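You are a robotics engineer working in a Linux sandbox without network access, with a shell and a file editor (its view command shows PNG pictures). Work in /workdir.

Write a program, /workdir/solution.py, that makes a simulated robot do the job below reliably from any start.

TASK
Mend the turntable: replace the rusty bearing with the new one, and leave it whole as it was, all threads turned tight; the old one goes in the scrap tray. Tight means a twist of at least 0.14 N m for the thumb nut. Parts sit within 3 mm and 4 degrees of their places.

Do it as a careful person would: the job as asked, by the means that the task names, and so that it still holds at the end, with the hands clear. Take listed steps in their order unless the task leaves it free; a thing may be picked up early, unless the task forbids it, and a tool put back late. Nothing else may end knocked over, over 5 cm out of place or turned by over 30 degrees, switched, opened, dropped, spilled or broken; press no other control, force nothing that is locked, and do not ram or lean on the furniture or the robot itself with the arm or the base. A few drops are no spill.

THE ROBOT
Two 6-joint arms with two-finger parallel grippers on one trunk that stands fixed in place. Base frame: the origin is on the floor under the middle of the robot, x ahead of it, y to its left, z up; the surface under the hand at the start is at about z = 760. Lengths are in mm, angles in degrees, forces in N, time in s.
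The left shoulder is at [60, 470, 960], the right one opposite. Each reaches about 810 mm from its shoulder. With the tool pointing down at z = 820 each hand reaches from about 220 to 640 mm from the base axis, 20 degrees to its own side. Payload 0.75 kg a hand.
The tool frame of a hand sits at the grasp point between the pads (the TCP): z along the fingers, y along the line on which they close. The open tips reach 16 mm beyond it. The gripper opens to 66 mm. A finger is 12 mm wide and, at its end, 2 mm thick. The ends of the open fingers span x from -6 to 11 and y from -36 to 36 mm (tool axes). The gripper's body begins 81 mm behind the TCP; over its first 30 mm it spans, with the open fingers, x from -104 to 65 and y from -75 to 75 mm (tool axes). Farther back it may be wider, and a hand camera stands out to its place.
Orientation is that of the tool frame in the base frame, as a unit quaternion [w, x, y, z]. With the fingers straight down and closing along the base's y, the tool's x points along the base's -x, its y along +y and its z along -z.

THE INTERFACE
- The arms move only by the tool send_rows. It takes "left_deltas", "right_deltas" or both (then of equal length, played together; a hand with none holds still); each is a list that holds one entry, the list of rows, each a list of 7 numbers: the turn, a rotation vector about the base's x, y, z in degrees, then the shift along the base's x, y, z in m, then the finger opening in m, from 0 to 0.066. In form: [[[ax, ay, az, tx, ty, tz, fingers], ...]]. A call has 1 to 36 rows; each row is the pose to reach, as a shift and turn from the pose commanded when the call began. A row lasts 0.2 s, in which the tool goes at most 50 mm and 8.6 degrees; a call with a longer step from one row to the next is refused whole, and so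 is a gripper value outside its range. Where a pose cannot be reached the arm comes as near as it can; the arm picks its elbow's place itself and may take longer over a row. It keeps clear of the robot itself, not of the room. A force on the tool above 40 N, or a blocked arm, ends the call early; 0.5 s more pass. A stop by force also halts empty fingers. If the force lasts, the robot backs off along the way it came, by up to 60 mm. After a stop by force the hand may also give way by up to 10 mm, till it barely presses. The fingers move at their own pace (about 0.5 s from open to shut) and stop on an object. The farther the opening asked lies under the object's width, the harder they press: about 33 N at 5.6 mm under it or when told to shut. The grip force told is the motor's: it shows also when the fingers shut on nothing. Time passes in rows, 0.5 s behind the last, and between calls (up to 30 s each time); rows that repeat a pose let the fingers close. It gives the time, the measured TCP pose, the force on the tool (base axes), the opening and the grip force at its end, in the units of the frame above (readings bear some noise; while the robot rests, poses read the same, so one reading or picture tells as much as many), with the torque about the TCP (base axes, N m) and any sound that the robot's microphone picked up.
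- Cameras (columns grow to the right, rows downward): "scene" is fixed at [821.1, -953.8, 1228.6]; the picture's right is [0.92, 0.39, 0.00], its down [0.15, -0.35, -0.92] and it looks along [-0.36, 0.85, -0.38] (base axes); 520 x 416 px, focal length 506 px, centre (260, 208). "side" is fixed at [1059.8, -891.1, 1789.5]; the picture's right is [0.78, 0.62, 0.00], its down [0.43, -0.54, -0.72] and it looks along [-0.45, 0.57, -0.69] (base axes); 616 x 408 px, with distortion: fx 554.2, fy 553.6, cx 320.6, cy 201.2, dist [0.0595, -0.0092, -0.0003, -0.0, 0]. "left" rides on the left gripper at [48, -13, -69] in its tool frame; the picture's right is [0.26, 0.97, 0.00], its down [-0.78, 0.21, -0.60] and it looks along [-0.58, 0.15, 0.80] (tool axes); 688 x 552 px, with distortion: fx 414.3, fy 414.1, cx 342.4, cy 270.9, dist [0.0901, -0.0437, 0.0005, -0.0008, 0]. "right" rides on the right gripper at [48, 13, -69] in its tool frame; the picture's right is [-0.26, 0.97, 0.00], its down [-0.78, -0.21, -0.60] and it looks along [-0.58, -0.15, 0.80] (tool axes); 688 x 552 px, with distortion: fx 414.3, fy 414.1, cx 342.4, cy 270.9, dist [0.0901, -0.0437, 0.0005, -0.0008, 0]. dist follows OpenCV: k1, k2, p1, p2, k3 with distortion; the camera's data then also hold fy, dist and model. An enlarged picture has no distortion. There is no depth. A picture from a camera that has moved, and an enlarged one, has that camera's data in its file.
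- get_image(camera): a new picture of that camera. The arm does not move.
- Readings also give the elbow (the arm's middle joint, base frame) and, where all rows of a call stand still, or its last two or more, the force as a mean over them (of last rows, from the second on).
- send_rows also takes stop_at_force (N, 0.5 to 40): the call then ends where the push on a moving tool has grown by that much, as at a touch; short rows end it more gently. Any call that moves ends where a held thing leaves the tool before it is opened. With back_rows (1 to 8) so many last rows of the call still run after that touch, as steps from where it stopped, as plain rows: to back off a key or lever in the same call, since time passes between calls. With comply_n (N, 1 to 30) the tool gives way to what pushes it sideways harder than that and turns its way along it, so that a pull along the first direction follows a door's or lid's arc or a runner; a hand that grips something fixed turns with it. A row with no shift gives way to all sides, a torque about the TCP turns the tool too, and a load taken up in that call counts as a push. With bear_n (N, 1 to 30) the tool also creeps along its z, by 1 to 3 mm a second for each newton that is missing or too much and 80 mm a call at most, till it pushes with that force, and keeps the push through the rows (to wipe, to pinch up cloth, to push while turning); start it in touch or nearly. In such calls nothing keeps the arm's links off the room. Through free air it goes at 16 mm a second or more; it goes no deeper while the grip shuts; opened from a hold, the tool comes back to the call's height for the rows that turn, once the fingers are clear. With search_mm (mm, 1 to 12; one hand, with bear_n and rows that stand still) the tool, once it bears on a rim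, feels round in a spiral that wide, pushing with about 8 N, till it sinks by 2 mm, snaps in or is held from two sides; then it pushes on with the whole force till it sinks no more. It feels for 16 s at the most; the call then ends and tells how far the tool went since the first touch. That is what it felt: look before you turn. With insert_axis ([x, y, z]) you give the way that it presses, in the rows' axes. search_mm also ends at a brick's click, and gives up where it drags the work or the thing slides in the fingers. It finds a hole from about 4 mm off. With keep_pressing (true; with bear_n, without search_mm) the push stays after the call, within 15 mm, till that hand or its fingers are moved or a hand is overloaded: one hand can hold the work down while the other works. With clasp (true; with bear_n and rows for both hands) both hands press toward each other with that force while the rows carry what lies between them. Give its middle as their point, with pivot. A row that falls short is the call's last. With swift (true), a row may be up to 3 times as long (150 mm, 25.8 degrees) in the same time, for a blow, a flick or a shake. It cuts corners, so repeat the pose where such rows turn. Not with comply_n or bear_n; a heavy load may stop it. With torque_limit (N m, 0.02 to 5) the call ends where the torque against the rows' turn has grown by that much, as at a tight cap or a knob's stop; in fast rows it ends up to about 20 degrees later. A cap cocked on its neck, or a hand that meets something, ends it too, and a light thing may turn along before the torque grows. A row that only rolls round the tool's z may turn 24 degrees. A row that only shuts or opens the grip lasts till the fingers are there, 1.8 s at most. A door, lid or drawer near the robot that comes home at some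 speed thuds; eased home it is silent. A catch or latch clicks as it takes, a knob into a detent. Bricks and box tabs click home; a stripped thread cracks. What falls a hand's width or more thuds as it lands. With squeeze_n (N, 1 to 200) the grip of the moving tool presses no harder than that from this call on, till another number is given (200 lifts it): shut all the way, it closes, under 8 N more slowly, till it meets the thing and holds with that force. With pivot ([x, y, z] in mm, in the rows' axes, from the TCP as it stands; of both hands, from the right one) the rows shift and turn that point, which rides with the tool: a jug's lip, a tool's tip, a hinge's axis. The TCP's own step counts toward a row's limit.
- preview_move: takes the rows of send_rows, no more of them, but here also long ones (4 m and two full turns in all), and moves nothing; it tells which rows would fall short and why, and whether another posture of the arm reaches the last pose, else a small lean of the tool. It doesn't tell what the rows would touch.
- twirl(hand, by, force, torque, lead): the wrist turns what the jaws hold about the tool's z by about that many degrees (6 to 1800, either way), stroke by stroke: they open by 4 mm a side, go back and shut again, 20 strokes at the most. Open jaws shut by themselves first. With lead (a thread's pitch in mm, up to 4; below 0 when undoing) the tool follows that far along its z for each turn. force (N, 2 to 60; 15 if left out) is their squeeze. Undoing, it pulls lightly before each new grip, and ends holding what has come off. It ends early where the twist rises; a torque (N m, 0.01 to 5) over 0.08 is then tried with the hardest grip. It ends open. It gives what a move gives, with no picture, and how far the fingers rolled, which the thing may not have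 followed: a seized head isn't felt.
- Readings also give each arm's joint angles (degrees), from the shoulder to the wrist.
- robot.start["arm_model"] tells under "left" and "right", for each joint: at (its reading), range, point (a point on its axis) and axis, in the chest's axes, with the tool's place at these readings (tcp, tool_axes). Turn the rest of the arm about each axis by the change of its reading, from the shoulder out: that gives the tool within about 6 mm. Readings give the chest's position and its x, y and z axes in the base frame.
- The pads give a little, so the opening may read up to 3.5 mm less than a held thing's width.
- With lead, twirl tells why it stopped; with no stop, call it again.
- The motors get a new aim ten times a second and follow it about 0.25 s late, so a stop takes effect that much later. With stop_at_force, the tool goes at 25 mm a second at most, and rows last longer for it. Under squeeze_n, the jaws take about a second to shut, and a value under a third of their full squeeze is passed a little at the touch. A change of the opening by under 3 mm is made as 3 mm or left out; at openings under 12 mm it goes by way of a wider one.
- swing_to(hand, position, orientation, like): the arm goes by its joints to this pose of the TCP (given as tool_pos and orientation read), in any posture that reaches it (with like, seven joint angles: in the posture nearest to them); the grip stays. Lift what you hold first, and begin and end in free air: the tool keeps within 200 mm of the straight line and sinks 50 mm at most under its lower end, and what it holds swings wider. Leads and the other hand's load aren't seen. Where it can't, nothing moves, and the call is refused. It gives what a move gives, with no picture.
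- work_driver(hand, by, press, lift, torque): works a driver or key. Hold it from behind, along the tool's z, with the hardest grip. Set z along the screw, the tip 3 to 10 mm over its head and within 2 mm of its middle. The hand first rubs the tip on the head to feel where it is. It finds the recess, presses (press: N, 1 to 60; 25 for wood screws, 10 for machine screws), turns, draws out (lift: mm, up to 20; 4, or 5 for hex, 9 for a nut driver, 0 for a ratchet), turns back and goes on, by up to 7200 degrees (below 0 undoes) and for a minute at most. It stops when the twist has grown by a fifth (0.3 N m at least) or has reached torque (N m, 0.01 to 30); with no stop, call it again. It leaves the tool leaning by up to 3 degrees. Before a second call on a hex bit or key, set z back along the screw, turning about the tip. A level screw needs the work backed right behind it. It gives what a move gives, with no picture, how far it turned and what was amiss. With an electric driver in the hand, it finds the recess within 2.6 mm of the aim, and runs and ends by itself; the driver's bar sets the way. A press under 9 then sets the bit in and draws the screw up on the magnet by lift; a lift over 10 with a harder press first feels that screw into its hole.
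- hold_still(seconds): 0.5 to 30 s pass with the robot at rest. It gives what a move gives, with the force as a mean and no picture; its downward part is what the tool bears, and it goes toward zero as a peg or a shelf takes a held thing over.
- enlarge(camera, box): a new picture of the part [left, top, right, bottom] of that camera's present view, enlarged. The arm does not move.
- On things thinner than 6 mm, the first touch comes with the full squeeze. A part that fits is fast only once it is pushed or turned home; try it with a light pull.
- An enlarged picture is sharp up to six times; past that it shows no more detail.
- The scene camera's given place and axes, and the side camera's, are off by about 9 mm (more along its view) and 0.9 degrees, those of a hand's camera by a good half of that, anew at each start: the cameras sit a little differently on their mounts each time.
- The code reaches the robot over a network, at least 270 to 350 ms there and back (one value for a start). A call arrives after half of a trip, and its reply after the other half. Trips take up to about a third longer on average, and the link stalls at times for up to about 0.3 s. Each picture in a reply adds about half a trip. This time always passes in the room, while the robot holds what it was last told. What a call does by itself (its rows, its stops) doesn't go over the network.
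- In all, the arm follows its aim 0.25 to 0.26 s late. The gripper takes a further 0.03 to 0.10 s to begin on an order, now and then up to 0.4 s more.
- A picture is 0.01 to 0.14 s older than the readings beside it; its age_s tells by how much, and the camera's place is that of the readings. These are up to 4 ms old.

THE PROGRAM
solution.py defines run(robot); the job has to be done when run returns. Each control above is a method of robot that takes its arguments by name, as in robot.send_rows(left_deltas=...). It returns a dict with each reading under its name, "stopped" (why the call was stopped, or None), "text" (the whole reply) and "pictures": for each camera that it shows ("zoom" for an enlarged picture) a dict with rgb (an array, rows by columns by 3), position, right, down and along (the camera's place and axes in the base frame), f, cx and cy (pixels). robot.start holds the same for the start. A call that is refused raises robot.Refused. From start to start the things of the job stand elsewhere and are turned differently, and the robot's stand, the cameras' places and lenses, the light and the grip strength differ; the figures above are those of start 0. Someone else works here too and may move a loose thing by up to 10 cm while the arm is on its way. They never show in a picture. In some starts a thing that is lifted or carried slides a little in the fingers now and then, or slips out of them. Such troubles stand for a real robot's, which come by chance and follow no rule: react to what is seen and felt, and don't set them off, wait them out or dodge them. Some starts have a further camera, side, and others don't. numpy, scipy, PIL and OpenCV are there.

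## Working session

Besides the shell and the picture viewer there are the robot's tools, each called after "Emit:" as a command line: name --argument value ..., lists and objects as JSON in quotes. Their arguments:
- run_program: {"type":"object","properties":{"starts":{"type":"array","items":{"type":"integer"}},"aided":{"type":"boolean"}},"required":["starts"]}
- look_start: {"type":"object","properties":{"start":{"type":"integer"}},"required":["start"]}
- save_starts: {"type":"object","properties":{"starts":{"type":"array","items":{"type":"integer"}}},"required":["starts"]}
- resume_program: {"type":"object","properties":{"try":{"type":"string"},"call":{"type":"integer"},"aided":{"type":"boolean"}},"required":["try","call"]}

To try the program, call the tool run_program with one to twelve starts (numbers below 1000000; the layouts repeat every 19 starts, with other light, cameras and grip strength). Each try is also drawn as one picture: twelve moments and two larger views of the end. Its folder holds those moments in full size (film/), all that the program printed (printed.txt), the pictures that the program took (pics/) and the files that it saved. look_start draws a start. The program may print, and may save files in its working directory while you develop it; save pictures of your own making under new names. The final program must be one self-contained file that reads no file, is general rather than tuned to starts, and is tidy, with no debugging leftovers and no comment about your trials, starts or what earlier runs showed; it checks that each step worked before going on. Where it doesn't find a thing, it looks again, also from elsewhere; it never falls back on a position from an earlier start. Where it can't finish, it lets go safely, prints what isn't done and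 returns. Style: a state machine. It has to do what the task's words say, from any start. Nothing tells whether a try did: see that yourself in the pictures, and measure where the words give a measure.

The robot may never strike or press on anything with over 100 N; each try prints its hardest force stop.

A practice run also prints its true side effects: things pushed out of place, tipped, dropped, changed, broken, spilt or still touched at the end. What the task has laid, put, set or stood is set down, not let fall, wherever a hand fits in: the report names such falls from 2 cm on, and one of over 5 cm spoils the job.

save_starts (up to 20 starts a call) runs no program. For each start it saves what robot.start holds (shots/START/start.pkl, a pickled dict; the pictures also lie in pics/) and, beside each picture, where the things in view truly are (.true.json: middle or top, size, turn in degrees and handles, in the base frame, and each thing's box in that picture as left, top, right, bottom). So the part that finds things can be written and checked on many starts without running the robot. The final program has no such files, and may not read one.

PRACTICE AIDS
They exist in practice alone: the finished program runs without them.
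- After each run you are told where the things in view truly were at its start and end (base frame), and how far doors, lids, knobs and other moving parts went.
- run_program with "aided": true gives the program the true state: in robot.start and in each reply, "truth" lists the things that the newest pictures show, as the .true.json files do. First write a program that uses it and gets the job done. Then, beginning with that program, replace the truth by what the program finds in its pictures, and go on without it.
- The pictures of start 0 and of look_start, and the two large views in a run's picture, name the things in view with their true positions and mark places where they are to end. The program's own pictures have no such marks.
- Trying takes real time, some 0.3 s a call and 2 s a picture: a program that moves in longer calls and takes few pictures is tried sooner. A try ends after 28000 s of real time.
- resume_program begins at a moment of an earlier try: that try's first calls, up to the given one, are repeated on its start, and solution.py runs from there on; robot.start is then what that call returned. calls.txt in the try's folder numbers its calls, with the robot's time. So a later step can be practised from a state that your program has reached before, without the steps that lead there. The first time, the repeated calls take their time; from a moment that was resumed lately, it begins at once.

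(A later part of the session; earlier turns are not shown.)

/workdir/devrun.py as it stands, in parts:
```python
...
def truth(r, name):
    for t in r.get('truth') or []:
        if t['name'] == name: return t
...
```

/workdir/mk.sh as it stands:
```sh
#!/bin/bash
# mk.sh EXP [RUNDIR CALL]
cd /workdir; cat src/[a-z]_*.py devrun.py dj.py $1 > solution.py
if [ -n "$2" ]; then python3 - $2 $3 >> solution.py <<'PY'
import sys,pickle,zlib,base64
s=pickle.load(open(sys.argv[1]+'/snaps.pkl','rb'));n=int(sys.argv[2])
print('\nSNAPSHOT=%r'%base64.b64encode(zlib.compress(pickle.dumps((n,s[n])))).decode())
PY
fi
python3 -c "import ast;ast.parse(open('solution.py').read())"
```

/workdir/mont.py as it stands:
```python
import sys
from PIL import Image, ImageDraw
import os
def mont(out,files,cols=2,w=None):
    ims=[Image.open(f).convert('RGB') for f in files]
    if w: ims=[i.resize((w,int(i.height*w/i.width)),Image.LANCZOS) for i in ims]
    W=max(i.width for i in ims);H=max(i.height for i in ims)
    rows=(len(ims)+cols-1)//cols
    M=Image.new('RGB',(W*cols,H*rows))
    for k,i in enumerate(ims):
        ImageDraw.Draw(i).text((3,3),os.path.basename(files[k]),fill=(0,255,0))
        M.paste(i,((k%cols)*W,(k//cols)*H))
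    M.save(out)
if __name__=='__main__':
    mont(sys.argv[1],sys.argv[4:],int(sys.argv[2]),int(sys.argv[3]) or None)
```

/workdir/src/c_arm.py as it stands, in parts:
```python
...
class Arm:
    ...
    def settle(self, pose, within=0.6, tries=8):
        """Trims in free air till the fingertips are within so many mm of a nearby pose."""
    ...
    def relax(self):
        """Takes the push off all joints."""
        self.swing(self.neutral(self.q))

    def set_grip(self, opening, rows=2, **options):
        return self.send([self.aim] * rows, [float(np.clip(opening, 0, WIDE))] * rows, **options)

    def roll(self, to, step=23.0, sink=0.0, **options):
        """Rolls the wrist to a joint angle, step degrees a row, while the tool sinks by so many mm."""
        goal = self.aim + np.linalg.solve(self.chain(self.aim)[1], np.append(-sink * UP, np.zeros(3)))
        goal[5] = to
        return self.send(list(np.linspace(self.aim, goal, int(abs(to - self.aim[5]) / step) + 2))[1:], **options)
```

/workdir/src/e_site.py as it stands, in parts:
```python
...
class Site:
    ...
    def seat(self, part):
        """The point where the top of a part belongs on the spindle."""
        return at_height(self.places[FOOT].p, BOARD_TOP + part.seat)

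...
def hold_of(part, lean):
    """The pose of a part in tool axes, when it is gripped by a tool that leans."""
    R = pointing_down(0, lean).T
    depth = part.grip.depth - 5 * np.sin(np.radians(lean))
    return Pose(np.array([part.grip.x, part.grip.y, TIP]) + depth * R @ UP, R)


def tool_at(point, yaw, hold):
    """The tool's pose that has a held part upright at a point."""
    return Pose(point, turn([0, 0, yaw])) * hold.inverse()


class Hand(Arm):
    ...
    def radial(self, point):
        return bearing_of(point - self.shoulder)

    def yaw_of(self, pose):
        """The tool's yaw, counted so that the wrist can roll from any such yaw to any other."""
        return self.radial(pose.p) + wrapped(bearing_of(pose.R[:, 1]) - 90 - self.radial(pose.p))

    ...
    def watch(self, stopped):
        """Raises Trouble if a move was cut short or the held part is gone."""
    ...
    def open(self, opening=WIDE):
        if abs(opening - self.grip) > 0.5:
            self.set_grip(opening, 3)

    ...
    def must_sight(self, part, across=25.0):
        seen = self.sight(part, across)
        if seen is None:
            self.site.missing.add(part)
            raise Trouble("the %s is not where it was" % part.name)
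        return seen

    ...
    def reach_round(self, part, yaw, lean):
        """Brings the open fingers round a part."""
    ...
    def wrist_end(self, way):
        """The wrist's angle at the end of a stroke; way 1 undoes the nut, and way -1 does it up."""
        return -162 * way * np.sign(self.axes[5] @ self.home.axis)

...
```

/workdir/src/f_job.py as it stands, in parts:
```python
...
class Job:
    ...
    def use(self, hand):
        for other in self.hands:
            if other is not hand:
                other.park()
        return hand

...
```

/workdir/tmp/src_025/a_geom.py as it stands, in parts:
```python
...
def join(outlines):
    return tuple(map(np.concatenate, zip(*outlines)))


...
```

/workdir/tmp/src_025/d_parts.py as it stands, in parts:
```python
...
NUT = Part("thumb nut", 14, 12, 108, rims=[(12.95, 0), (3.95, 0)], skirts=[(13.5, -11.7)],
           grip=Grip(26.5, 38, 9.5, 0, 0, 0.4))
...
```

```bash
cd /workdir && cat src/f_job.py; cat devrun.py dj.py e14.py
```

```text
# ---------------------------------------------------------------- the job

class State(Enum):
    """The steps of the job, in their order."""
    SURVEY = "find the things"
    BAT_OFF = "take the bat off"
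    UNSCREW = "unscrew the thumb nut"
    NUT_OFF = "take the thumb nut off"
    PLATE_OFF = "take the plate off"
    OLD_OFF = "put the rusty bearing in the scrap tray"
    NEW_ON = "fit the new bearing"
    PLATE_ON = "put the plate back"
    NUT_ON = "put the thumb nut back"
    TIGHTEN = "tighten the thumb nut"
    BAT_ON = "put the bat back"
    CHECK = "check the work and clear the hands"
    DONE = "done"


Plan = namedtuple("Plan", "effort hand lean yaw target end_yaw")

SECOND_GRIP = 15.0      # the effort of setting a part down on its way
TRIES = 6               # of each step


class Job:
    def __init__(self, robot):
        self.robot, self.site = robot, Site()
        self.hands = [Hand(robot, side, self.site) for side in ("left", "right")]
        self.main = self.hands[0]
        self.state, self.failures = State.SURVEY, 0

    def use(self, hand):
        for other in self.hands:
            if other is not hand:
                other.park()
        return hand

    def nearest(self, point):
        return min(self.hands, key=lambda hand: gap(hand.shoulder, point))

    # -- finding things

    def scout(self, hand, points, distance):
        """Yields a picture of each point from high up, once the camera's place on the hand is known."""
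        for point in points:
            view = self.use(hand).look_at(point, distance, 25 * hand.outward * (-1) ** self.failures, lowest=1060)
            if hand.mount is hand.stated_mount:
                wide = hand.look()
                hand.open(30)
                fitted = hand.fit_mount([wide, hand.look()])
                hand.open()
                if not fitted:
                    continue
                view = hand.view()
            yield point, view

    def find_turntable(self, hand, points):
        """Finds the turntable by its bat, and calibrates a hand on it from several sides."""
        for point, view in self.scout(hand, points, 280):
            seen = search(view, BAT, Pose(point), 150, 20, 5, 0.7)
            if seen:
                break
        else:
            raise Trouble("the %s hand doesn't see the turntable" % hand.side)
        hand.new_mark(*((self.site.seat(BAT), 2) if hand is not self.hands[0] else (seen.p, 1000)))
        for distance, skew in ((190, 45), (190, -45), (150, 0), (None, None)):
            if seen is None:
                raise Trouble("the %s hand has lost sight of the turntable" % hand.side)
            hand.calibrate(view, seen, BOARD_TOP + BAT.seat)
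            self.site.note(BAT, at_height(hand.mark, BOARD_TOP + BAT.seat))
            if distance:
                view = hand.look_at(self.site.seat(BAT), distance, skew)
                seen = search(view, BAT, self.site.places[BAT], 35, 20, 5, 0.7)

    def spot(self, hand, thing, point, levels):
        """Whether a thing is seen around a point, and then also from near by. Notes where."""
        site = self.site
        view = hand.look_at(point, 330 if thing is TRAY else 270, 15 * hand.outward * (-1) ** self.failures)
        if thing is TRAY:
            site.places[TRAY] = find_tray(view, site.board)
        for level in levels:
            seen = search(view, thing, Pose(at_height(point, level)), 170, 10, allowed=lambda p: site.inside_board(p) > -70)
            if seen:
                site.places[thing] = Pose(seen.p)
                seen = search(hand.look_at(seen.p, 150), thing, seen, 15, support=0.62)
            site.places[thing] = seen
            if seen:
                break
        return site.places[thing] is not None or site.places.pop(thing)

    def find(self, thing, last):
        """Looks for a thing around the last place that it was thought to be at, and then all over the board."""
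        site, levels = self.site, []
        if thing is not TRAY:
            levels = [BOARD_TOP + thing.height] + [site.rails()[2]] * (thing is BAT)
            if gap(last, site.places[FOOT].p) < 30:
                levels.insert(0, BOARD_TOP + thing.seat)
        site.places.pop(thing, None)
        around = site.board.to_outer(lattice([-75, 75], [-240, -80, 80, 240], [0]))
        for point in [last, *sorted(around, key=lambda point: gap(point, last))]:
            if self.spot(self.use(self.nearest(point)), thing, point, levels):
                site.missing.discard(thing)
                if thing is not TRAY:
                    site.add(thing, site.places[thing].p)
                return
        site.places[thing] = Pose(last)
        raise Trouble("the %s is nowhere to be seen" % thing.name)

    # -- carrying things

    def plan(self, part, source, hands, targets):
        """The easiest way for one of the hands to bring a part to one of some (target, further effort).

        The bat is not turned on its way, so that it comes back as it was.
        """
        best = Plan(np.inf, None, 0, 0, None, 0)
        yaws = np.arange(-180, 180, 15)
        turning = np.abs(wrapped(yaws[:, None] - yaws)) * (10 if part is BAT else 0.04)
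        for hand in hands:
            for lean in (0, 8, 16, 24):
                hold = hold_of(part, lean)
                taking = 0.7 * lean + np.array([hand.effort(part, source, yaw, hold) for yaw in yaws])
                for target, further in targets:
                    if taking.min() + further < best.effort:
                        efforts = taking[:, None] + turning + [hand.effort(part, target, yaw, hold) for yaw in yaws] + further
                        first, last = np.unravel_index(efforts.argmin(), efforts.shape)
                        if efforts.min() < best.effort:
                            best = Plan(efforts.min(), hand, lean, yaws[first], target, yaws[last])
        return best

    def plan_to(self, part, target, hands):
        """The first leg of a part's way to a target, where one of the hands is to put it."""
        source = self.site.places[part].p
        takers = [self.main] if part in self.site.stack else self.hands
        best = self.plan(part, source, [hand for hand in hands if hand in takers], [(target, 0)])
        if best.effort > SECOND_GRIP:
            spots = self.site.free_spots(part, lambda spot: all(gap(spot, hand.shoulder) < 600 for hand in self.hands), 8)
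            onward = [(spot, SECOND_GRIP + self.plan(part, spot, hands, [(target, 0)]).effort) for spot in spots]
            best = min(best, self.plan(part, source, takers, onward), key=lambda plan: plan.effort)
        return best

    def spots_aside(self, part):
        """Places of rest, the best first. The nut leaves room for the plate, and both for the other hand."""
        site, main = self.site, self.main
        if part is BAT:
            return [site.rails()]
        taken = self.spots_aside(PLATE)[:1] if part is NUT else []

        def suits(spot):
            return gap(spot, main.shoulder) < EASY_REACH and all(gap(spot, other) > PLATE.radius + 45 for other in taken)

        return (site.free_spots(part, lambda spot: suits(spot) and spot[1] * main.outward > 90)
                or site.free_spots(part, suits))

    def plan_aside(self, part):
        targets = [(spot, 0.3 * rank) for rank, spot in enumerate(self.spots_aside(part))]
        return self.plan(part, self.site.places[part].p, [self.main], targets)

    def pick_up(self, part, plan):
        if plan.hand is None:
            raise Trouble("no hand gets at the %s" % part.name)
        self.use(plan.hand).take(part, plan.yaw, plan.lean)
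        return plan.hand

    def take_off(self, part):
        if part in self.site.stack:
            plan = self.plan_aside(part)
            self.pick_up(part, plan).put(plan.target, plan.end_yaw)

    def bring_near(self, part, target, hands):
        """The plan for one of the hands to bring a part to a target, once the part lies within that hand's reach."""
        for _ in range(3):
            plan = self.plan_to(part, target, hands)
            if plan.target is target:
                return plan
            self.pick_up(part, plan).put(plan.target, plan.end_yaw)
        raise Trouble("the %s can't be brought within reach" % part.name)

    def put_on(self, part):
        if part in self.site.stack:
            return
        plan = self.bring_near(part, self.site.seat(part), [self.main])
        hand = self.use(self.main)
        hand.sight_spindle(plan.end_yaw, hold_of(part, plan.lean))
        self.pick_up(part, plan).thread_on(plan.end_yaw)
        if part is NUT:
            hand.watch(hand.roll(hand.wrist_end(-1), 12) if plan.lean == 0 else None)
        hand.release(part)

    # -- the steps

    def survey(self):
        site, (left, right) = self.site, self.hands
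        for hand in self.hands:
            if not hand.parked:
                hand.travel(Pose(at_height(hand.pose.p, 1080), hand.pose.R))
        self.find_turntable(left, lattice([350, 460], [80, 220, -40], [BOARD_TOP + BAT.seat]))
        middle = at_height(site.seat(BAT), BOARD_TOP)
        views = [view for _, view in self.scout(left, middle + [[0, -120, 0], [50, 210, 0], [-80, 170, 0]], 385)]
        board = find_board(views, middle)
        if board is None:
            raise Trouble("the board is not to be seen")
        site.set_board(board)
        self.find_turntable(right, site.seat(BAT) + [[0, 0, 0], [0, -80, 0], [-60, 0, 0]])
        self.main = self.nearest(middle)
        self.find(TRAY, board.to_outer(np.array([20, -200, 0])))
        self.find(NEW, board.to_outer(np.array([-30, -170, 0])))
        return State.BAT_OFF

    def bat_off(self):
        self.take_off(BAT)
        return State.UNSCREW

    def unscrew(self):
        hand = self.use(self.main)
        hand.reach_round(NUT, hand.radial(self.site.seat(NUT)), 0)
        heights = [hand.regrip_nut(1)]
        while len(heights) < 2 or heights[-1] < THREAD - 1.5 or heights[-1] - heights[-2] > 0.4 * PITCH:
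            if len(heights) > 3 and heights[-1] - heights[-4] < PITCH:
                raise Trouble("the thumb nut doesn't come loose")
            hand.watch(hand.roll(hand.wrist_end(1)))
            heights.append(hand.regrip_nut(1))
        hand.release(NUT)
        return State.NUT_OFF

    def nut_off(self):
        self.take_off(NUT)
        return State.PLATE_OFF

    def plate_off(self):
        self.take_off(PLATE)
        return State.OLD_OFF

    def old_off(self):
        site = self.site
        if not site.in_tray(site.places[OLD].p):
            plan = self.bring_near(OLD, site.rest(OLD, site.places[TRAY].p), self.hands)
            self.pick_up(OLD, plan).put(plan.target, plan.end_yaw)
        return State.NEW_ON

    def new_on(self):
        self.put_on(NEW)
        return State.PLATE_ON

    def plate_on(self):
        self.put_on(PLATE)
        return State.NUT_ON

    def nut_on(self):
        self.put_on(NUT)
        return State.TIGHTEN

    def tighten(self):
        hand = self.use(self.main)
        hand.reach_round(NUT, hand.radial(self.site.seat(NUT)), 0)
        heights, twist = [], 0.0
        while twist < LEAST_TWIST or heights[-1] > 2.2:
            heights.append(hand.regrip_nut(-1))
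            if len(heights) > 4 and heights[-5] - heights[-1] < PITCH / 2:
                raise Trouble("the thumb nut doesn't turn home")
            step, limit = (6, 0.08) if heights[-1] < 2.2 else (18, 0.2)
            if hand.roll(hand.wrist_end(-1), step, 2 * PITCH, torque_limit=limit) or hand.moment[2] > 0.15:
                twist = hand.wring()
        hand.release(NUT)
        return State.BAT_ON

    def bat_on(self):
        self.put_on(BAT)
        return State.CHECK

    def check(self):
        for hand in self.hands:
            hand.park()
        return State.DONE

    # -- the state machine

    def recover(self):
        """Frees the hands after a trouble, and looks for what has gone missing."""
        for hand in self.hands:
            if hand.held:
                self.set_aside(hand)
            elif not hand.parked:
                hand.withdraw()
        for thing in list(self.site.missing):
            self.find(thing, self.site.places[thing].p)

    def set_aside(self, hand):
        """Sets down what a hand holds."""
        part, site = hand.held, self.site
        here = (hand.pose * hand.hold).p
        if gap(here, site.places[FOOT].p) < 15 and here[2] < site.seat(NUT)[2] + part.height + 8:
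            hand.rise(site.seat(NUT)[2] + part.height + 10 - here[2])
        spots = self.spots_aside(part) if part is BAT else site.free_spots(part, lambda spot: gap(spot, hand.shoulder) < 590)
        options = [(hand.effort(part, spot, yaw, hand.hold) + 0.02 * gap(spot, here) + 0.1 * abs(aside), spot, yaw)
                   for spot in spots[self.failures % 2:] or spots for aside in range(-90, 91, 15)
                   for yaw in [hand.yaw_of(hand.pose) + aside]]
        effort, spot, yaw = min(options, key=lambda option: option[0], default=(np.inf, None, 0))
        if effort == np.inf:
            raise Trouble("there is no room for the %s" % part.name)
        hand.put(spot, yaw)

    def step(self):
        try:
            if self.failures:
                self.recover()
            self.state, self.failures = getattr(self, self.state.name.lower())(), 0
        except (Trouble, self.robot.Refused) as trouble:
            print("Trouble while trying to %s: %s" % (self.state.value, trouble))
            self.failures += 1


# ---- development harness
import pickle, traceback, time, base64, zlib
np.set_printoptions(suppress=True, precision=2, linewidth=200)
LOG = []; SNAPS = {}; STATE = {}; SNAPSHOT = None
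def truth(r, name):
    for t in r.get('truth') or []:
        if t['name'] == name: return t
def tpos(r, name):
    t = truth(r, name); return np.array([*t['centre'][:2], t['foot_top_z'][1]])
def err(arm, pose):
    n = arm.pose; return np.r_[n.p - pose.p, turn_vector(n.R @ pose.R.T)]
def plain(o, memo):
    if isinstance(o, Counted): return ('$robot',)
    if isinstance(o, View): return None
    if isinstance(o, Enum): return ('$enum', o.name)
    if isinstance(o, Thing): return ('$global', [k for k, v in globals().items() if v is o][0])
    if isinstance(o, dict): return ('$dict', [(plain(k, memo), plain(v, memo)) for k, v in o.items() if k not in ('pictures',)])
    if isinstance(o, tuple) and hasattr(o, '_fields'): return ('$named', type(o).__name__, [plain(v, memo) for v in o])
    if isinstance(o, (list, tuple, set)): return ('$seq', type(o).__name__, [plain(v, memo) for v in o])
    if type(o).__name__ in globals() and hasattr(o, '__dict__'):
        if id(o) in memo: return ('$ref', id(o))
        memo[id(o)] = o
        return ('$obj', type(o).__name__, id(o), plain(o.__dict__, memo))
    if isinstance(o, np.ndarray): return o.copy()
    return None if callable(o) else o
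def revive(o, robot, memo):
    if not isinstance(o, tuple): return o
    r = lambda v: revive(v, robot, memo)
    if o[0] == '$robot': return robot
    if o[0] == '$enum': return State[o[1]]
    if o[0] == '$global': return globals()[o[1]]
    if o[0] == '$dict': return {r(k): r(v) for k, v in o[1]}
    if o[0] == '$named': return globals()[o[1]](*map(r, o[2]))
    if o[0] == '$seq': return dict(list=list, tuple=tuple, set=set)[o[1]](map(r, o[2]))
    if o[0] == '$ref': return memo[o[1]]
    x = memo[o[2]] = object.__new__(globals()[o[1]]); x.__dict__.update(r(o[3])); return x
class Counted:
    def __init__(self, robot): self._r = robot; self.calls = 0; self.start = robot.start; self.Refused = robot.Refused; self.last = robot.start; self.t = 0
    def __getattr__(self, name):
        f = getattr(self._r, name)
        def g(**k):
            self.calls += 1; r = f(**k); self.last = r; self.t = r.get('t', self.t)
            if name in ('get_image', 'enlarge'): self.shot = r; LOG.append(dict(kind='shot', call=self.calls, k=k, truth=r.get('truth')))
            return r
        return g
def snapshot(robot, tag=''):
    SNAPS[robot.calls] = plain(STATE, {}); print('[%d t%.0f] %s' % (robot.calls, robot.t, tag))
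DIAG = []; ROBOT = []
def diag(*a): DIAG.append('%d ' % ROBOT[0].calls + ' '.join(str(x) for x in a))
def instrument(robot):
    ROBOT.append(robot)
    look, send = Arm.look, Arm.send
    def look2(self, *a, **k):
        v = look(self, *a, **k)
        LOG.append(dict(kind='pic', call=robot.calls, side=self.side, cam=(v.pose.p, v.pose.R), mount=(self.mount.p, self.mount.R), w=self.opening, q=self.q.copy(), offsets=self.offsets.copy(), n=len(LOG)))
        return v
    def send2(self, aims, grips=None, **o):
        q0 = self.q.copy(); a0 = self.aim.copy(); s = send(self, aims, grips, **o)
        LOG.append(dict(kind='rows', call=robot.calls, side=self.side, q0=q0, a0=a0, aims=np.array(aims), q=self.q.copy(), sag=self.sag.copy(), fr=self.friction.copy(), o=o, pose=(self.pose.p, self.pose.R), r={k: v for k, v in self.reply.items() if k != 'pictures'}))
        if s: diag('STOP', s)
        for l in self.reply['text'].splitlines():
            if not l.startswith(('left', 'right', 'chest', 't:', 'stopped')): diag('   >>', l)
        return s
    swing = Arm.swing
    def swing2(self, aim):
        q0 = self.q.copy(); a0 = self.aim.copy(); s = swing(self, aim)
        LOG.append(dict(kind='swing', call=robot.calls, side=self.side, q0=q0, a0=a0, aims=np.array([aim]), q=self.q.copy(), sag=self.sag.copy(), fr=self.friction.copy(), load=self.load, pose=(self.pose.p, self.pose.R), r={k: v for k, v in self.reply.items() if k != 'pictures'}))
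        for l in self.reply['text'].splitlines():
            if not l.startswith(('left', 'right', 'chest', 't:')): diag('   >>', l)
        return s
    Arm.look, Arm.send, Arm.swing = look2, send2, swing2
    LOG.append(dict(kind='start', r={k: v for k, v in robot.start.items() if k != 'pictures'}))
def run(robot):
    robot = Counted(robot); instrument(robot)
    if SNAPSHOT:
        robot.calls, s = pickle.loads(zlib.decompress(base64.b64decode(SNAPSHOT))); STATE.update(revive(s, robot, {}))
    try: main(robot)
    except Exception: print(traceback.format_exc())
    open('diag.txt', 'w').write('\n'.join(DIAG) + '\n')
    pickle.dump(LOG, open('log.pkl', 'wb')); pickle.dump(SNAPS, open('snaps.pkl', 'wb'))
NAMES={'foot':'turntable foot','plate':'turntable plate'}
def true_of(part,r=None):
    t=truth(r or ROBOT[0].last,NAMES.get(part.name,part.name))
    return t and (np.array([*t['centre'][:2],t['foot_top_z'][1]]),t.get('tilt'))
def wrap(cls,name,after):
    f=getattr(cls,name)
    def g(self,*a,**k):
        r=f(self,*a,**k);after(self,r,*a,**k);return r
    setattr(cls,name,g)
def d_sight(self,r,part,*a,**k):
    t=true_of(part)
    diag('sight',self.side,part.name,'NONE' if r is None else '%s ax %s'%(r.p,np.degrees(r.axis[:2])),'d',t and r and r.p-t[0],'true',t)
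def d_hold(self,r):
    t=true_of(self.held);P=self.pose*self.hold
    diag('hold',self.held.name,self.hold.p,'ax',np.degrees(self.hold.axis[:2]),'world ax',np.degrees(P.axis[:2]),'d',t and P.p-t[0],'true',t,'w',self.opening)
def d_hop(self,r,pose,learn=True):
    diag('  hop' if learn else '  HOP',self.side,pose.p,'err',err(self,pose),'Fz',self.reply[self.side+'_contact_force'][2])
_refine=refine
def refine(view,part,*a,**k):
    s=_refine(view,part,*a,**k);REF.append((part.name[:3],float(round(s.support,2)),float(round(s.visible,2))));return s
REF=[]
def d_ref(self,r,*a,**k):
    if REF: diag('     fits',sorted(REF,key=lambda x:-x[1])[:3]);REF.clear()
wrap(Hand,'sight',d_sight);wrap(Hand,'check_hold',d_hold);wrap(Arm,'hop',d_hop)
for n in ('sight','check_hold','look_at'): wrap(Hand,n,d_ref)
wrap(Hand,'descend',lambda s,r,*a,**k:diag('descend left',r))
wrap(Hand,'regrip_nut',lambda s,r,*a,**k:diag('nut height %.2f'%r))
wrap(Hand,'travel',lambda s,r,goal:diag(' travel',s.side,goal.p,'yaw %.0f'%s.yaw_of(goal),'err',err(s,goal)))
wrap(Job,'pick_up',lambda s,r,part,plan:diag('took',part.name,plan.hand.side,'e%.0f lean %d yaw %d'%(plan.effort,plan.lean,plan.yaw),'to',plan.target,plan.end_yaw))
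wrap(Hand,'wring',lambda s,r:diag('wring %.2f'%r))
def d_roll(s,r,to,*a,**k): diag('  roll',a,'J6 %.1f lead %.2f'%(s.q[5],s.aim[5]-s.q[5]),'M',s.moment,'Fz',s.reply[s.side+'_contact_force'][2],r)
wrap(Arm,'roll',d_roll)
def d_nut(s,r,*a):
    t=[truth(ROBOT[0].shot,n) or {} for n in ('thumb nut','turntable foot')];diag('   foot',t[1].get('centre'),t[1].get('yaw'),'nut yaw',t[0].get('yaw'),'w',s.opening,'gf',s.grip_force)
wrap(Hand,'regrip_nut',d_nut)
def main(robot):
    J=STATE.get('J') or Job(robot);STATE['J']=J;marks=[]
    while J.state is not State.DONE and J.failures<4:
        SNAPS[robot.calls]=plain(STATE,{});marks.append('%s@%d'%(J.state.name,robot.calls));diag('=====',J.state.name);J.step()
    diag(*marks);print(J.state.name)
```

```bash
cd /workdir; cat tg.py dg.sh pc.py; ls runs | tail -12; nproc; free -g | head -2
```

```text
# tg.py RUN : nut strokes and wring swings
import sys,pickle,re,numpy as np
for run in sys.argv[1:]:
    D=open('runs/%s/diag.txt'%run).read().splitlines();L=pickle.load(open('runs/%s/log.pkl'%run,'rb'));print('##',run)
    state='';ev=[]
    for l in D:
        c=int(l.split()[0])
        if '=====' in l: state=l.split()[-1];continue
        if state in('UNSCREW','TIGHTEN'):
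            if 'nut height' in l: ev.append((c,state[0]+' h'+l.split()[-1]))
            if '   foot' in l: ev.append((c,re.sub(r'\.0|, 82\d\.0|nut yaw|foot|\s+',' ',l.split(' ',1)[1].split(' w ')[0]).replace('  ',' ')+' w'+l.split(' w ')[1]))
            if ' roll (' in l and 'roll ()' not in l: ev.append((c,'J6 '+l.split('J6 ')[1].split(' lead')[0]+' Mz '+l.split('M [')[1].split(']')[0].split()[-1]+(' STOP' if 'stopped' in l else '')))
            if 'wring' in l:
                c0=max(e[0] for e in ev);ev.append((c,'WRING '+' '.join('%.0f:%.2f'%(e['q'][5],e['r']['left_moment'][2]) for e in L if e['kind']=='swing' and c0<e['call']<=c)))
    out=''
    for c,e in ev: out+=('\n%d '%c if e[1:3]==' h' else ' | ')+e
    print('\n'.join(l for k,l in enumerate(out.strip().splitlines()) if ' T h' in l or k in(0,1,8)))
#!/bin/bash
# dg.sh RUN FROM TO [grep -v pattern]
grep -v '>>' runs/$1/diag.txt | sed 's/array//g' | awk -v a=$2 -v b=$3 '$1>=a && $1<=b' | grep -v -i -E "${4:-XXXX}" | cut -c1-170
# pc.py RUN CALL... -> montage of the pictures taken at these calls
import sys,subprocess,pickle,glob,os
run='runs/'+sys.argv[1];L=pickle.load(open(run+'/log.pkl','rb'));S=[e for e in L if e['kind']=='shot']
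F=sorted([f for f in glob.glob(run+'/pics/*.png')],key=lambda f:int(os.path.basename(f).split('_')[0]))[-len(S):]
M={e['call']:f for e,f in zip(S,F)};fs=[M[int(c)] for c in sys.argv[2:]]
subprocess.run(['python3','mont.py','tmp/m.png',str(min(len(fs),3)),'460']+fs)
018_start6
018_start7
019_start2
020_start2
021_start2
022_start2
023_start2
024_start2
025_start0
025_start1
025_start3
025_start4
2
               total        used        free      shared  buff/cache   available
Mem:               3           0           3           0           0           3
```

```bash
cd /workdir && ls runs/025_start4 && tail -1 runs/025_start4/diag.txt && python3 tg.py runs/025_start4 2>&1 | head -60
```

```text
calls.txt
diag.txt
film
film.png
log.pkl
pics
printed.txt
snaps.pkl
solution.py
482 SURVEY@0 BAT_OFF@48 UNSCREW@82 NUT_OFF@167 PLATE_OFF@191 OLD_OFF@220 NEW_ON@252 PLATE_ON@303 NUT_ON@350 TIGHTEN@381 BAT_ON@445 CHECK@481
Traceback (most recent call last):
  File "/workdir/tg.py", line 4, in <module>
    D=open('runs/%s/diag.txt'%run).read().splitlines();L=pickle.load(open('runs/%s/log.pkl'%run,'rb'));print('##',run)
      ~~~~^^^^^^^^^^^^^^^^^^^^^^^^
FileNotFoundError: [Errno 2] No such file or directory: 'runs/runs/025_start4/diag.txt'
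```

```bash
cd /workdir && python3 tg.py 025_start4 025_start3 025_start0 025_start1 2>&1 | cut -c1-260; ./dg.sh 025_start4 381 445 'fits' | head -90
```

```text
## 025_start4
105 U h0.54 |   [310 , 62 ] -96  -96  w26.9 gf 33.2
112 U h2.16 |   [310 , 62 ] -96  -132  w26.9 gf 33.1
162 U h8.44 |   [308 , 62 ] -98  -34  w26.9 gf 32.8
392 T h6.90 |   [308 , 62 ] -98  166  w26.9 gf 33.1 | J6 -161.4 Mz 0.01
400 T h5.74 |   [309 , 62 ] -98  -157  w26.2 gf 33.1 | J6 -161.2 Mz -0.01
407 T h5.08 |   [309 , 61 ] -100  -117  w26.2 gf 32.5 | J6 -161.3 Mz 0.01
413 T h3.78 |   [310 , 61 ] -100  -80  w26.9 gf 33.1 | J6 -161.4 Mz 0.09
421 T h2.51 |   [309 , 61 ] -100  -44  w26.9 gf 33.0 | J6 -161.1 Mz 0.05
428 T h1.27 |   [309 , 63 ] -126  -6  w26.6 gf 32.9 | J6 -161.5 Mz 0.04
435 T h0.46 |   [309 , 63 ] -126  32  w26.2 gf 33.1 | J6 78.1 Mz -0.21 STOP | WRING 76:0.25 73:0.27 70:0.22 68:0.30
## 025_start3
93 U h0.42 |   [356 , 59 ] -69  -69  w26.8 gf 33.2
101 U h1.94 |   [356 , 59 ] -69  -116  w26.7 gf 33.6
147 U h8.15 |   [356 , 59 ] -69  -13  w26.3 gf 33.4
447 T h6.66 |   [356 , 59 ] -69  130  w26.5 gf 33.1 | J6 -161.2 Mz 0.07
453 T h5.40 |   [355 , 59 ] -70  165  w26.9 gf 32.8 | J6 -161.1 Mz 0.06
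462 T h4.52 |   [355 , 59 ] -70  -158  w26.9 gf 32.8 | J6 -161.3 Mz 0.03
469 T h3.22 |   [354 , 59 ] -75  -121  w26.5 gf 33.2 | J6 -161.3 Mz 0.01
475 T h2.30 |   [354 , 59 ] -75  -83  w26.3 gf 32.5 | J6 -161.1 Mz 0.09
481 T h1.14 |   [353 , 59 ] -76  -48  w26.7 gf 33.2 | J6 -161.4 Mz 0.08
488 T h0.19 |   [353 , 60 ] -76  -12  w26.9 gf 33.5 | J6 118.9 Mz -0.12 STOP | WRING 116:0.16 113:0.22 110:0.25 107:0.31
## 025_start0
100 U h1.55 |   [419 , 77 ] -111  -111  w26.8 gf 33.5
106 U h2.51 |   [419 , 77 ] -109  -148  w27.0 gf 33.5
167 U h8.69 |   [419 , 77 ] -109  -50  w26.4 gf 32.9
430 T h6.81 |   [419 , 76 ] -109  153  w26.8 gf 32.6 | J6 -161.2 Mz -0.02
439 T h5.69 |   [419 , 76 ] -109  -170  w26.2 gf 32.8 | J6 -161.3 Mz 0.08
449 T h4.46 |   [419 , 77 ] -108  -132  w26.4 gf 33.1 | J6 -161.2 Mz 0.03
455 T h3.53 |   [419 , 77 ] -108  -97  w27.0 gf 32.9 | J6 -161.3 Mz 0.05
462 T h2.15 |   [419 , 77 ] -108  -61  w27.0 gf 32.6 | J6 -161.8 Mz 0.06
470 T h1.25 |   [419 , 77 ] -108  -24  w26.6 gf 33.1 | J6 -161.2 Mz 0.06
478 T h0.18 |   [419 , 77 ] -108  14  w26.2 gf 33.3 | J6 133.6 Mz -0.12 STOP | WRING 130:0.20 127:0.23 124:0.22 122:0.29
## 025_start1
92 U h0.32 |   [386 , 135 ] -58  -58  w27.1 gf 30.4
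98 U h1.11 |   [386 , 135 ] -58  -106  w26.7 gf 31.0
146 U h7.53 |   [386 , 135 ] -58  -2  w26.7 gf 31.2
412 T h6.44 |   [386 , 134 ] -58  -143  w26.4 gf 31.0 | J6 -161.3 Mz 0.
426 T h5.64 |   [385 , 135 ] -59  -104  w26.4 gf 31.1 | J6 -161.4 Mz 0.07
433 T h4.09 |   [385 , 135 ] -59  -68  w26.7 gf 30.8 | J6 -161.3 Mz 0.08
439 T h2.95 |   [385 , 135 ] -58  -31  w27.1 gf 30.6 | J6 -161.5 Mz 0.03
447 T h2.11 |   [385 , 135 ] -58  6  w26.7 gf 30.7 | J6 -161.6 Mz 0.05
455 T h0.82 |   [385 , 135 ] -58  45  w26.1 gf 31.5 | J6 -161.3 Mz 0.08
462 T h0.04 |   [383 , 136 ] -61  81  w26.7 gf 31.3 | J6 103.7 Mz -0.14 STOP | WRING 101:0.26 98:0.29
381 sight left thumb nut [309.92  67.86 884.98] ax [-0.21 -0.46] d [ 1.92  5.86 -0.02] true (([308.,  62., 885.]), 0)
381 ===== TIGHTEN
382  travel left [309.92  67.86 981.48] yaw -58 err [ 0.74  1.22  1.91 -0.33 -0.21  0.06]
383 sight left thumb nut [311.57  67.63 884.59] ax [ 0.4  -0.57] d [ 3.57  5.63 -0.41] true (([308.,  62., 885.]), 0)
384  travel left [311.57  67.63 914.59] yaw -58 err [-0.46 -0.01 -0.98  0.07 -0.08  0.04]
385 sight left thumb nut [310.77  67.81 885.21] ax [ 0.   -0.01] d [2.77 5.81 0.21] true (([308.,  62., 885.]), 0)
386   hop left [310.77  67.81 905.21] err [ 0.12  0.4   0.01  0.03 -0.11  0.05] Fz 4.0
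387   HOP left [310.77  67.81 896.46] err [ 0.11  0.15 -0.17  0.01 -0.12  0.04] Fz 5.0
388   HOP left [310.77  67.81 891.71] err [ 0.31 -0.06 -0.98 -0.01 -0.13 -0.06] Fz 4.6
390   roll () J6 161.4 lead 0.60 M [-0.1  -0.14  0.01] Fz -1.0 None
391 sight left thumb nut [310.02  67.83 884.9 ] ax [-0.19  0.27] d [ 2.02  5.83 -0.1 ] true (([308.,  62., 885.]), 0)
392 nut height 6.90
392    foot [308.0, 62.0, 824.0] -98.0 nut yaw 166.0 w 26.9 gf 33.1
393   roll (18, 2.5) J6 -161.4 lead -0.60 M [ 0.04 -0.07  0.01] Fz 0.2 None
396   roll () J6 161.5 lead 0.50 M [-0.24 -0.05  0.02] Fz -2.1 None
397 sight left thumb nut [309.98  67.74 883.74] ax [0.04 0.5 ] d [ 0.98  5.74 -0.26] true (([309.,  62., 884.]), 0)
398   hop left [309.98  67.74 890.24] err [-0.44  1.14 -1.61  0.18  0.19 -0.1 ] Fz 0.7
399   hop left [309.98  67.74 890.24] err [ 0.04  0.02  1.26 -0.03 -0.15 -0.08] Fz -7.4
400 nut height 5.74
400    foot [309.0, 62.0, 824.0] -98.0 nut yaw -157.0 w 26.2 gf 33.1
401   roll (18, 2.5) J6 -161.2 lead -0.80 M [ 0.23  0.19 -0.01] Fz -3.0 None
404   roll () J6 161.5 lead 0.50 M [-0.26 -0.06  0.06] Fz -2.4 None
405 sight left thumb nut [310.97  67.07 883.08] ax [-0.23  0.24] d [1.97 6.07 0.08] true (([309.,  61., 883.]), 0)
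406   hop left [310.97  67.07 889.58] err [-0.27 -0.33  0.33 -0.25 -0.07  0.04] Fz 1.2
407 nut height 5.08
407    foot [309.0, 61.0, 824.0] -100.0 nut yaw -117.0 w 26.2 gf 32.5
408   roll (18, 2.5) J6 -161.3 lead -0.70 M [0.34 0.02 0.01] Fz 3.3 None
411   roll () J6 161.2 lead 0.80 M [0.23 0.25 0.01] Fz 0.4 None
412 sight left thumb nut [311.1   66.95 881.78] ax [0.04 0.47] d [ 1.1   5.95 -0.22] true (([310.,  61., 882.]), 0)
413 nut height 3.78
413    foot [310.0, 61.0, 824.0] -100.0 nut yaw -80.0 w 26.9 gf 33.1
414   roll (18, 2.5) J6 -161.4 lead -0.60 M [ 0.25 -0.02  0.09] Fz -0.8 None
417   roll () J6 161.3 lead 0.70 M [-0.09 -0.03  0.02] Fz -2.1 None
418 sight left thumb nut [310.25  67.17 880.51] ax [0.18 0.27] d [1.25 6.17 0.51] true (([309.,  61., 880.]), 0)
419   hop left [310.25  67.17 887.01] err [-0.62 -0.41 -1.32  0.04  0.02  0.05] Fz 1.3
420   hop left [310.25  67.17 887.01] err [ 0.4  -0.21  0.25  0.    0.09  0.03] Fz -6.8
421 nut height 2.51
421    foot [309.0, 61.0, 824.0] -100.0 nut yaw -44.0 w 26.9 gf 33.0
422   roll (18, 2.5) J6 -161.1 lead -0.90 M [0.24 0.23 0.05] Fz 0.4 None
425   roll () J6 161.4 lead 0.60 M [0.21 0.21 0.04] Fz 1.6 None
426 sight left thumb nut [310.56  68.47 879.27] ax [-0.02  0.33] d [1.56 5.47 0.27] true (([309.,  63., 879.]), 0)
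427   hop left [310.56  68.47 885.77] err [ 0.55  0.28 -0.94  0.03 -0.01 -0.05] Fz 2.5
428 nut height 1.27
428    foot [309.0, 63.0, 824.0] -126.0 nut yaw -6.0 w 26.6 gf 32.9
430   roll (6, 2.5) J6 -161.5 lead -0.50 M [-0.07  0.02  0.04] Fz 0.4 None
433   roll () J6 161.3 lead 0.70 M [ 0.29  0.21 -0.02] Fz 0.0 None
434 sight left thumb nut [310.41  68.74 878.46] ax [0.06 0.57] d [1.41 5.74 0.46] true (([309.,  63., 878.]), 0)
435 nut height 0.46
435    foot [309.0, 63.0, 824.0] -126.0 nut yaw 32.0 w 26.2 gf 33.1
436 STOP stopped in row 15 (left hand): the torque grew by the amount asked; the commanded pose is now the measured one
436   roll (6, 2.5) J6 78.1 lead 0.19 M [ 0.31  0.29 -0.21] Fz 3.8 stopped in row 15 (left hand): the torque grew by the amount asked; the commanded pose is now the measu
440 wring 0.25
443   HOP left [310.92  68.93 895.77] err [-0.04 -0.5   0.76 -0.05  0.08  0.03] Fz -6.5
444   HOP left [310.92  68.93 907.52] err [ 0.38  0.18  0.79  0.08 -0.06 -0.03] Fz -7.0
445 sight left thumb nut [311.28  68.66 878.41] ax [ 0.24 -0.01] d [2.28 5.66 0.41] true (([309.,  63., 878.]), 0)
445 ===== BAT_ON
```

```bash
cd /workdir && cat > e16.py <<'EOF'
def main(robot):
    J=STATE['J'];hand=J.use(J.main)
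    hand.reach_round(NUT, hand.radial(J.site.seat(NUT)), 0)
    def regrip(way,sq):
        hand.relax();hand.open(NUT.grip.opening);hand.watch(hand.roll(hand.wrist_end(-way)))
        nut=hand.must_sight(NUT,8).p;hand.hold=hold_of(NUT,0)
        t=[truth(robot.shot,n) or {} for n in ('thumb nut','turntable foot')]
        hand.settle(tool_at(nut,hand.yaw_of(hand.pose),hand.hold),0.8)
        hand.set_grip(0,squeeze_n=sq)
        return nut[2]-J.site.seat(NUT)[2],t[1]['centre'][:2],t[1]['yaw'],t[0]['yaw']
    for name,sq,sink in (('s5',5,1.1),('s10',10,1.1),('s3',3,1.1),('s5b',5,2.0),('full',200,2.5)):
        for way in (-1,1):
            out=[]
            for k in range(4):
                h,c,fy,ny=regrip(way,sq);gf=hand.grip_force;w=hand.opening
                hand.roll(hand.wrist_end(way),23,-way*sink if way<0 else 0)
                out.append('h%.1f (%d %d) %d n%d g%.0f w%.1f'%(h,*c,fy,ny,gf,w))
            print(name,way,' | '.join(out))
EOF
./mk.sh e16.py runs/025_start4 381
```

```text
(no output)
```

Emit:
resume_program --try "025_start4" --call 381 --aided true

```text
start 4: the program ran to its end; ended at 1030 s after 279 calls; force stops 0; side effects: whirler nut is still touched; picture: runs/026_start4/film.png
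truly, at the start (base frame, mm): turntable foot middle [310.0, 62.0, 824.0], turned -96.0 degrees; new bearing middle [445.0, 38.0, 776.0], turned -150.0 degrees; turntable plate middle [310.0, 62.0, 843.0], turned -96.0 degrees; wooden bat middle [310.0, 62.0, 867.0], turned -96.0 degrees; thumb nut middle [310.0, 62.0, 872.0], turned -96.0 degrees; rusty bearing middle [310.0, 62.0, 816.0], turned -96.0 degrees; whirler scrap top [330.0, -118.0, 774.0], turned 1.0 degrees; scrap tray middle [330.0, -118.0, 783.0], turned 1.0 degrees; repair board middle [364.0, 123.0, 778.0], turned -92.0 degrees; phone middle [609.0, 333.0, 765.0], turned -126.0 degrees; painted plate middle [649.0, 32.0, 771.0], turned -90.0 degrees; turntable leaflet middle [317.0, -464.0, 893.0], turned -90.0 degrees; braided cord middle [633.0, -310.0, 766.0]; palette middle [749.0, 192.0, 766.0], turned -52.0 degrees
truly, at the end (base frame, mm): turntable foot middle [307.0, 63.0, 824.0], turned -99.0 degrees; new bearing middle [307.0, 62.0, 816.0], turned -152.0 degrees; turntable plate middle [307.0, 62.0, 843.0], turned -98.0 degrees; wooden bat middle [418.0, 341.0, 806.0], turned -96.0 degrees; thumb nut middle [307.0, 63.0, 879.0], turned 138.0 degrees; rusty bearing middle [325.0, -119.0, 780.0], turned -98.0 degrees; whirler scrap top [330.0, -118.0, 774.0], turned 1.0 degrees; repair board middle [364.0, 123.0, 778.0], turned -92.0 degrees; scrap tray middle [330.0, -118.0, 783.0], turned 1.0 degrees; turntable leaflet middle [317.0, -464.0, 893.0], turned -90.0 degrees; painted plate middle [649.0, 32.0, 771.0], turned -90.0 degrees; phone middle [609.0, 333.0, 765.0], turned -126.0 degrees
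s5 -1 h7.0 (308 62) -98 n166 g6 w27.6 | h6.0 (309 62) -98 n-143 g6 w27.3 | h4.9 (309 62) -98 n-113 g5 w27.6 | h3.7 (309 62) -98 n-76 g8 w27.6
s5 1 h2.4 (309 62) -98 n-38 g7 w27.6 | h3.3 (309 62) -98 n-78 g7 w27.3 | h4.7 (309 62) -98 n-121 g5 w27.3 | h5.6 (309 62) -98 n-156 g5 w27.6
s10 -1 h7.1 (309 62) -98 n148 g10 w26.6 | h5.8 (309 62) -98 n-174 g9 w27.3 | h4.5 (308 62) -98 n-138 g9 w27.6 | h3.5 (307 62) -99 n-102 g9 w27.3
s10 1 h2.4 (307 62) -99 n-63 g9 w27.3 | h3.6 (307 62) -99 n-98 g9 w27.6 | h4.2 (307 62) -99 n-136 g9 w27.3 | h5.2 (307 62) -99 n-179 g10 w26.9
s3 -1 h6.4 (307 62) -99 n145 g4 w27.3 | h5.6 (307 62) -99 n-171 g4 w27.6 | h4.6 (307 62) -99 n-131 g4 w27.6 | h3.4 (307 62) -99 n-80 g3 w27.6
s3 1 h2.7 (307 62) -99 n-52 g4 w26.9 | h2.9 (307 62) -99 n-93 g4 w27.6 | h4.3 (307 62) -99 n-132 g4 w27.6 | h5.5 (307 62) -99 n175 g3 w27.6
s5b -1 h7.2 (307 62) -99 n133 g7 w27.6 | h5.8 (307 62) -99 n172 g7 w27.3 | h4.7 (307 62) -99 n-143 g7 w27.3 | h3.7 (307 62) -99 n-106 g7 w27.6
s5b 1 h2.7 (307 62) -99 n-69 g6 w27.6 | h3.2 (307 62) -99 n-108 g6 w27.3 | h4.0 (307 62) -99 n-150 g8 w27.3 | h5.4 (307 62) -99 n173 g8 w27.6
full -1 h6.7 (307 62) -99 n135 g33 w26.9 | h5.8 (307 62) -99 n172 g33 w26.6 | h4.6 (307 62) -99 n-149 g33 w26.2 | h3.7 (307 63) -99 n-113 g33 w26.6
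full 1 h2.0 (307 63) -99 n-76 g33 w26.6 | h3.1 (307 63) -99 n-114 g32 w26.2 | h4.3 (307 63) -99 n-151 g34 w26.6 | h5.5 (307 63) -99 n174 g33 w26.9
```

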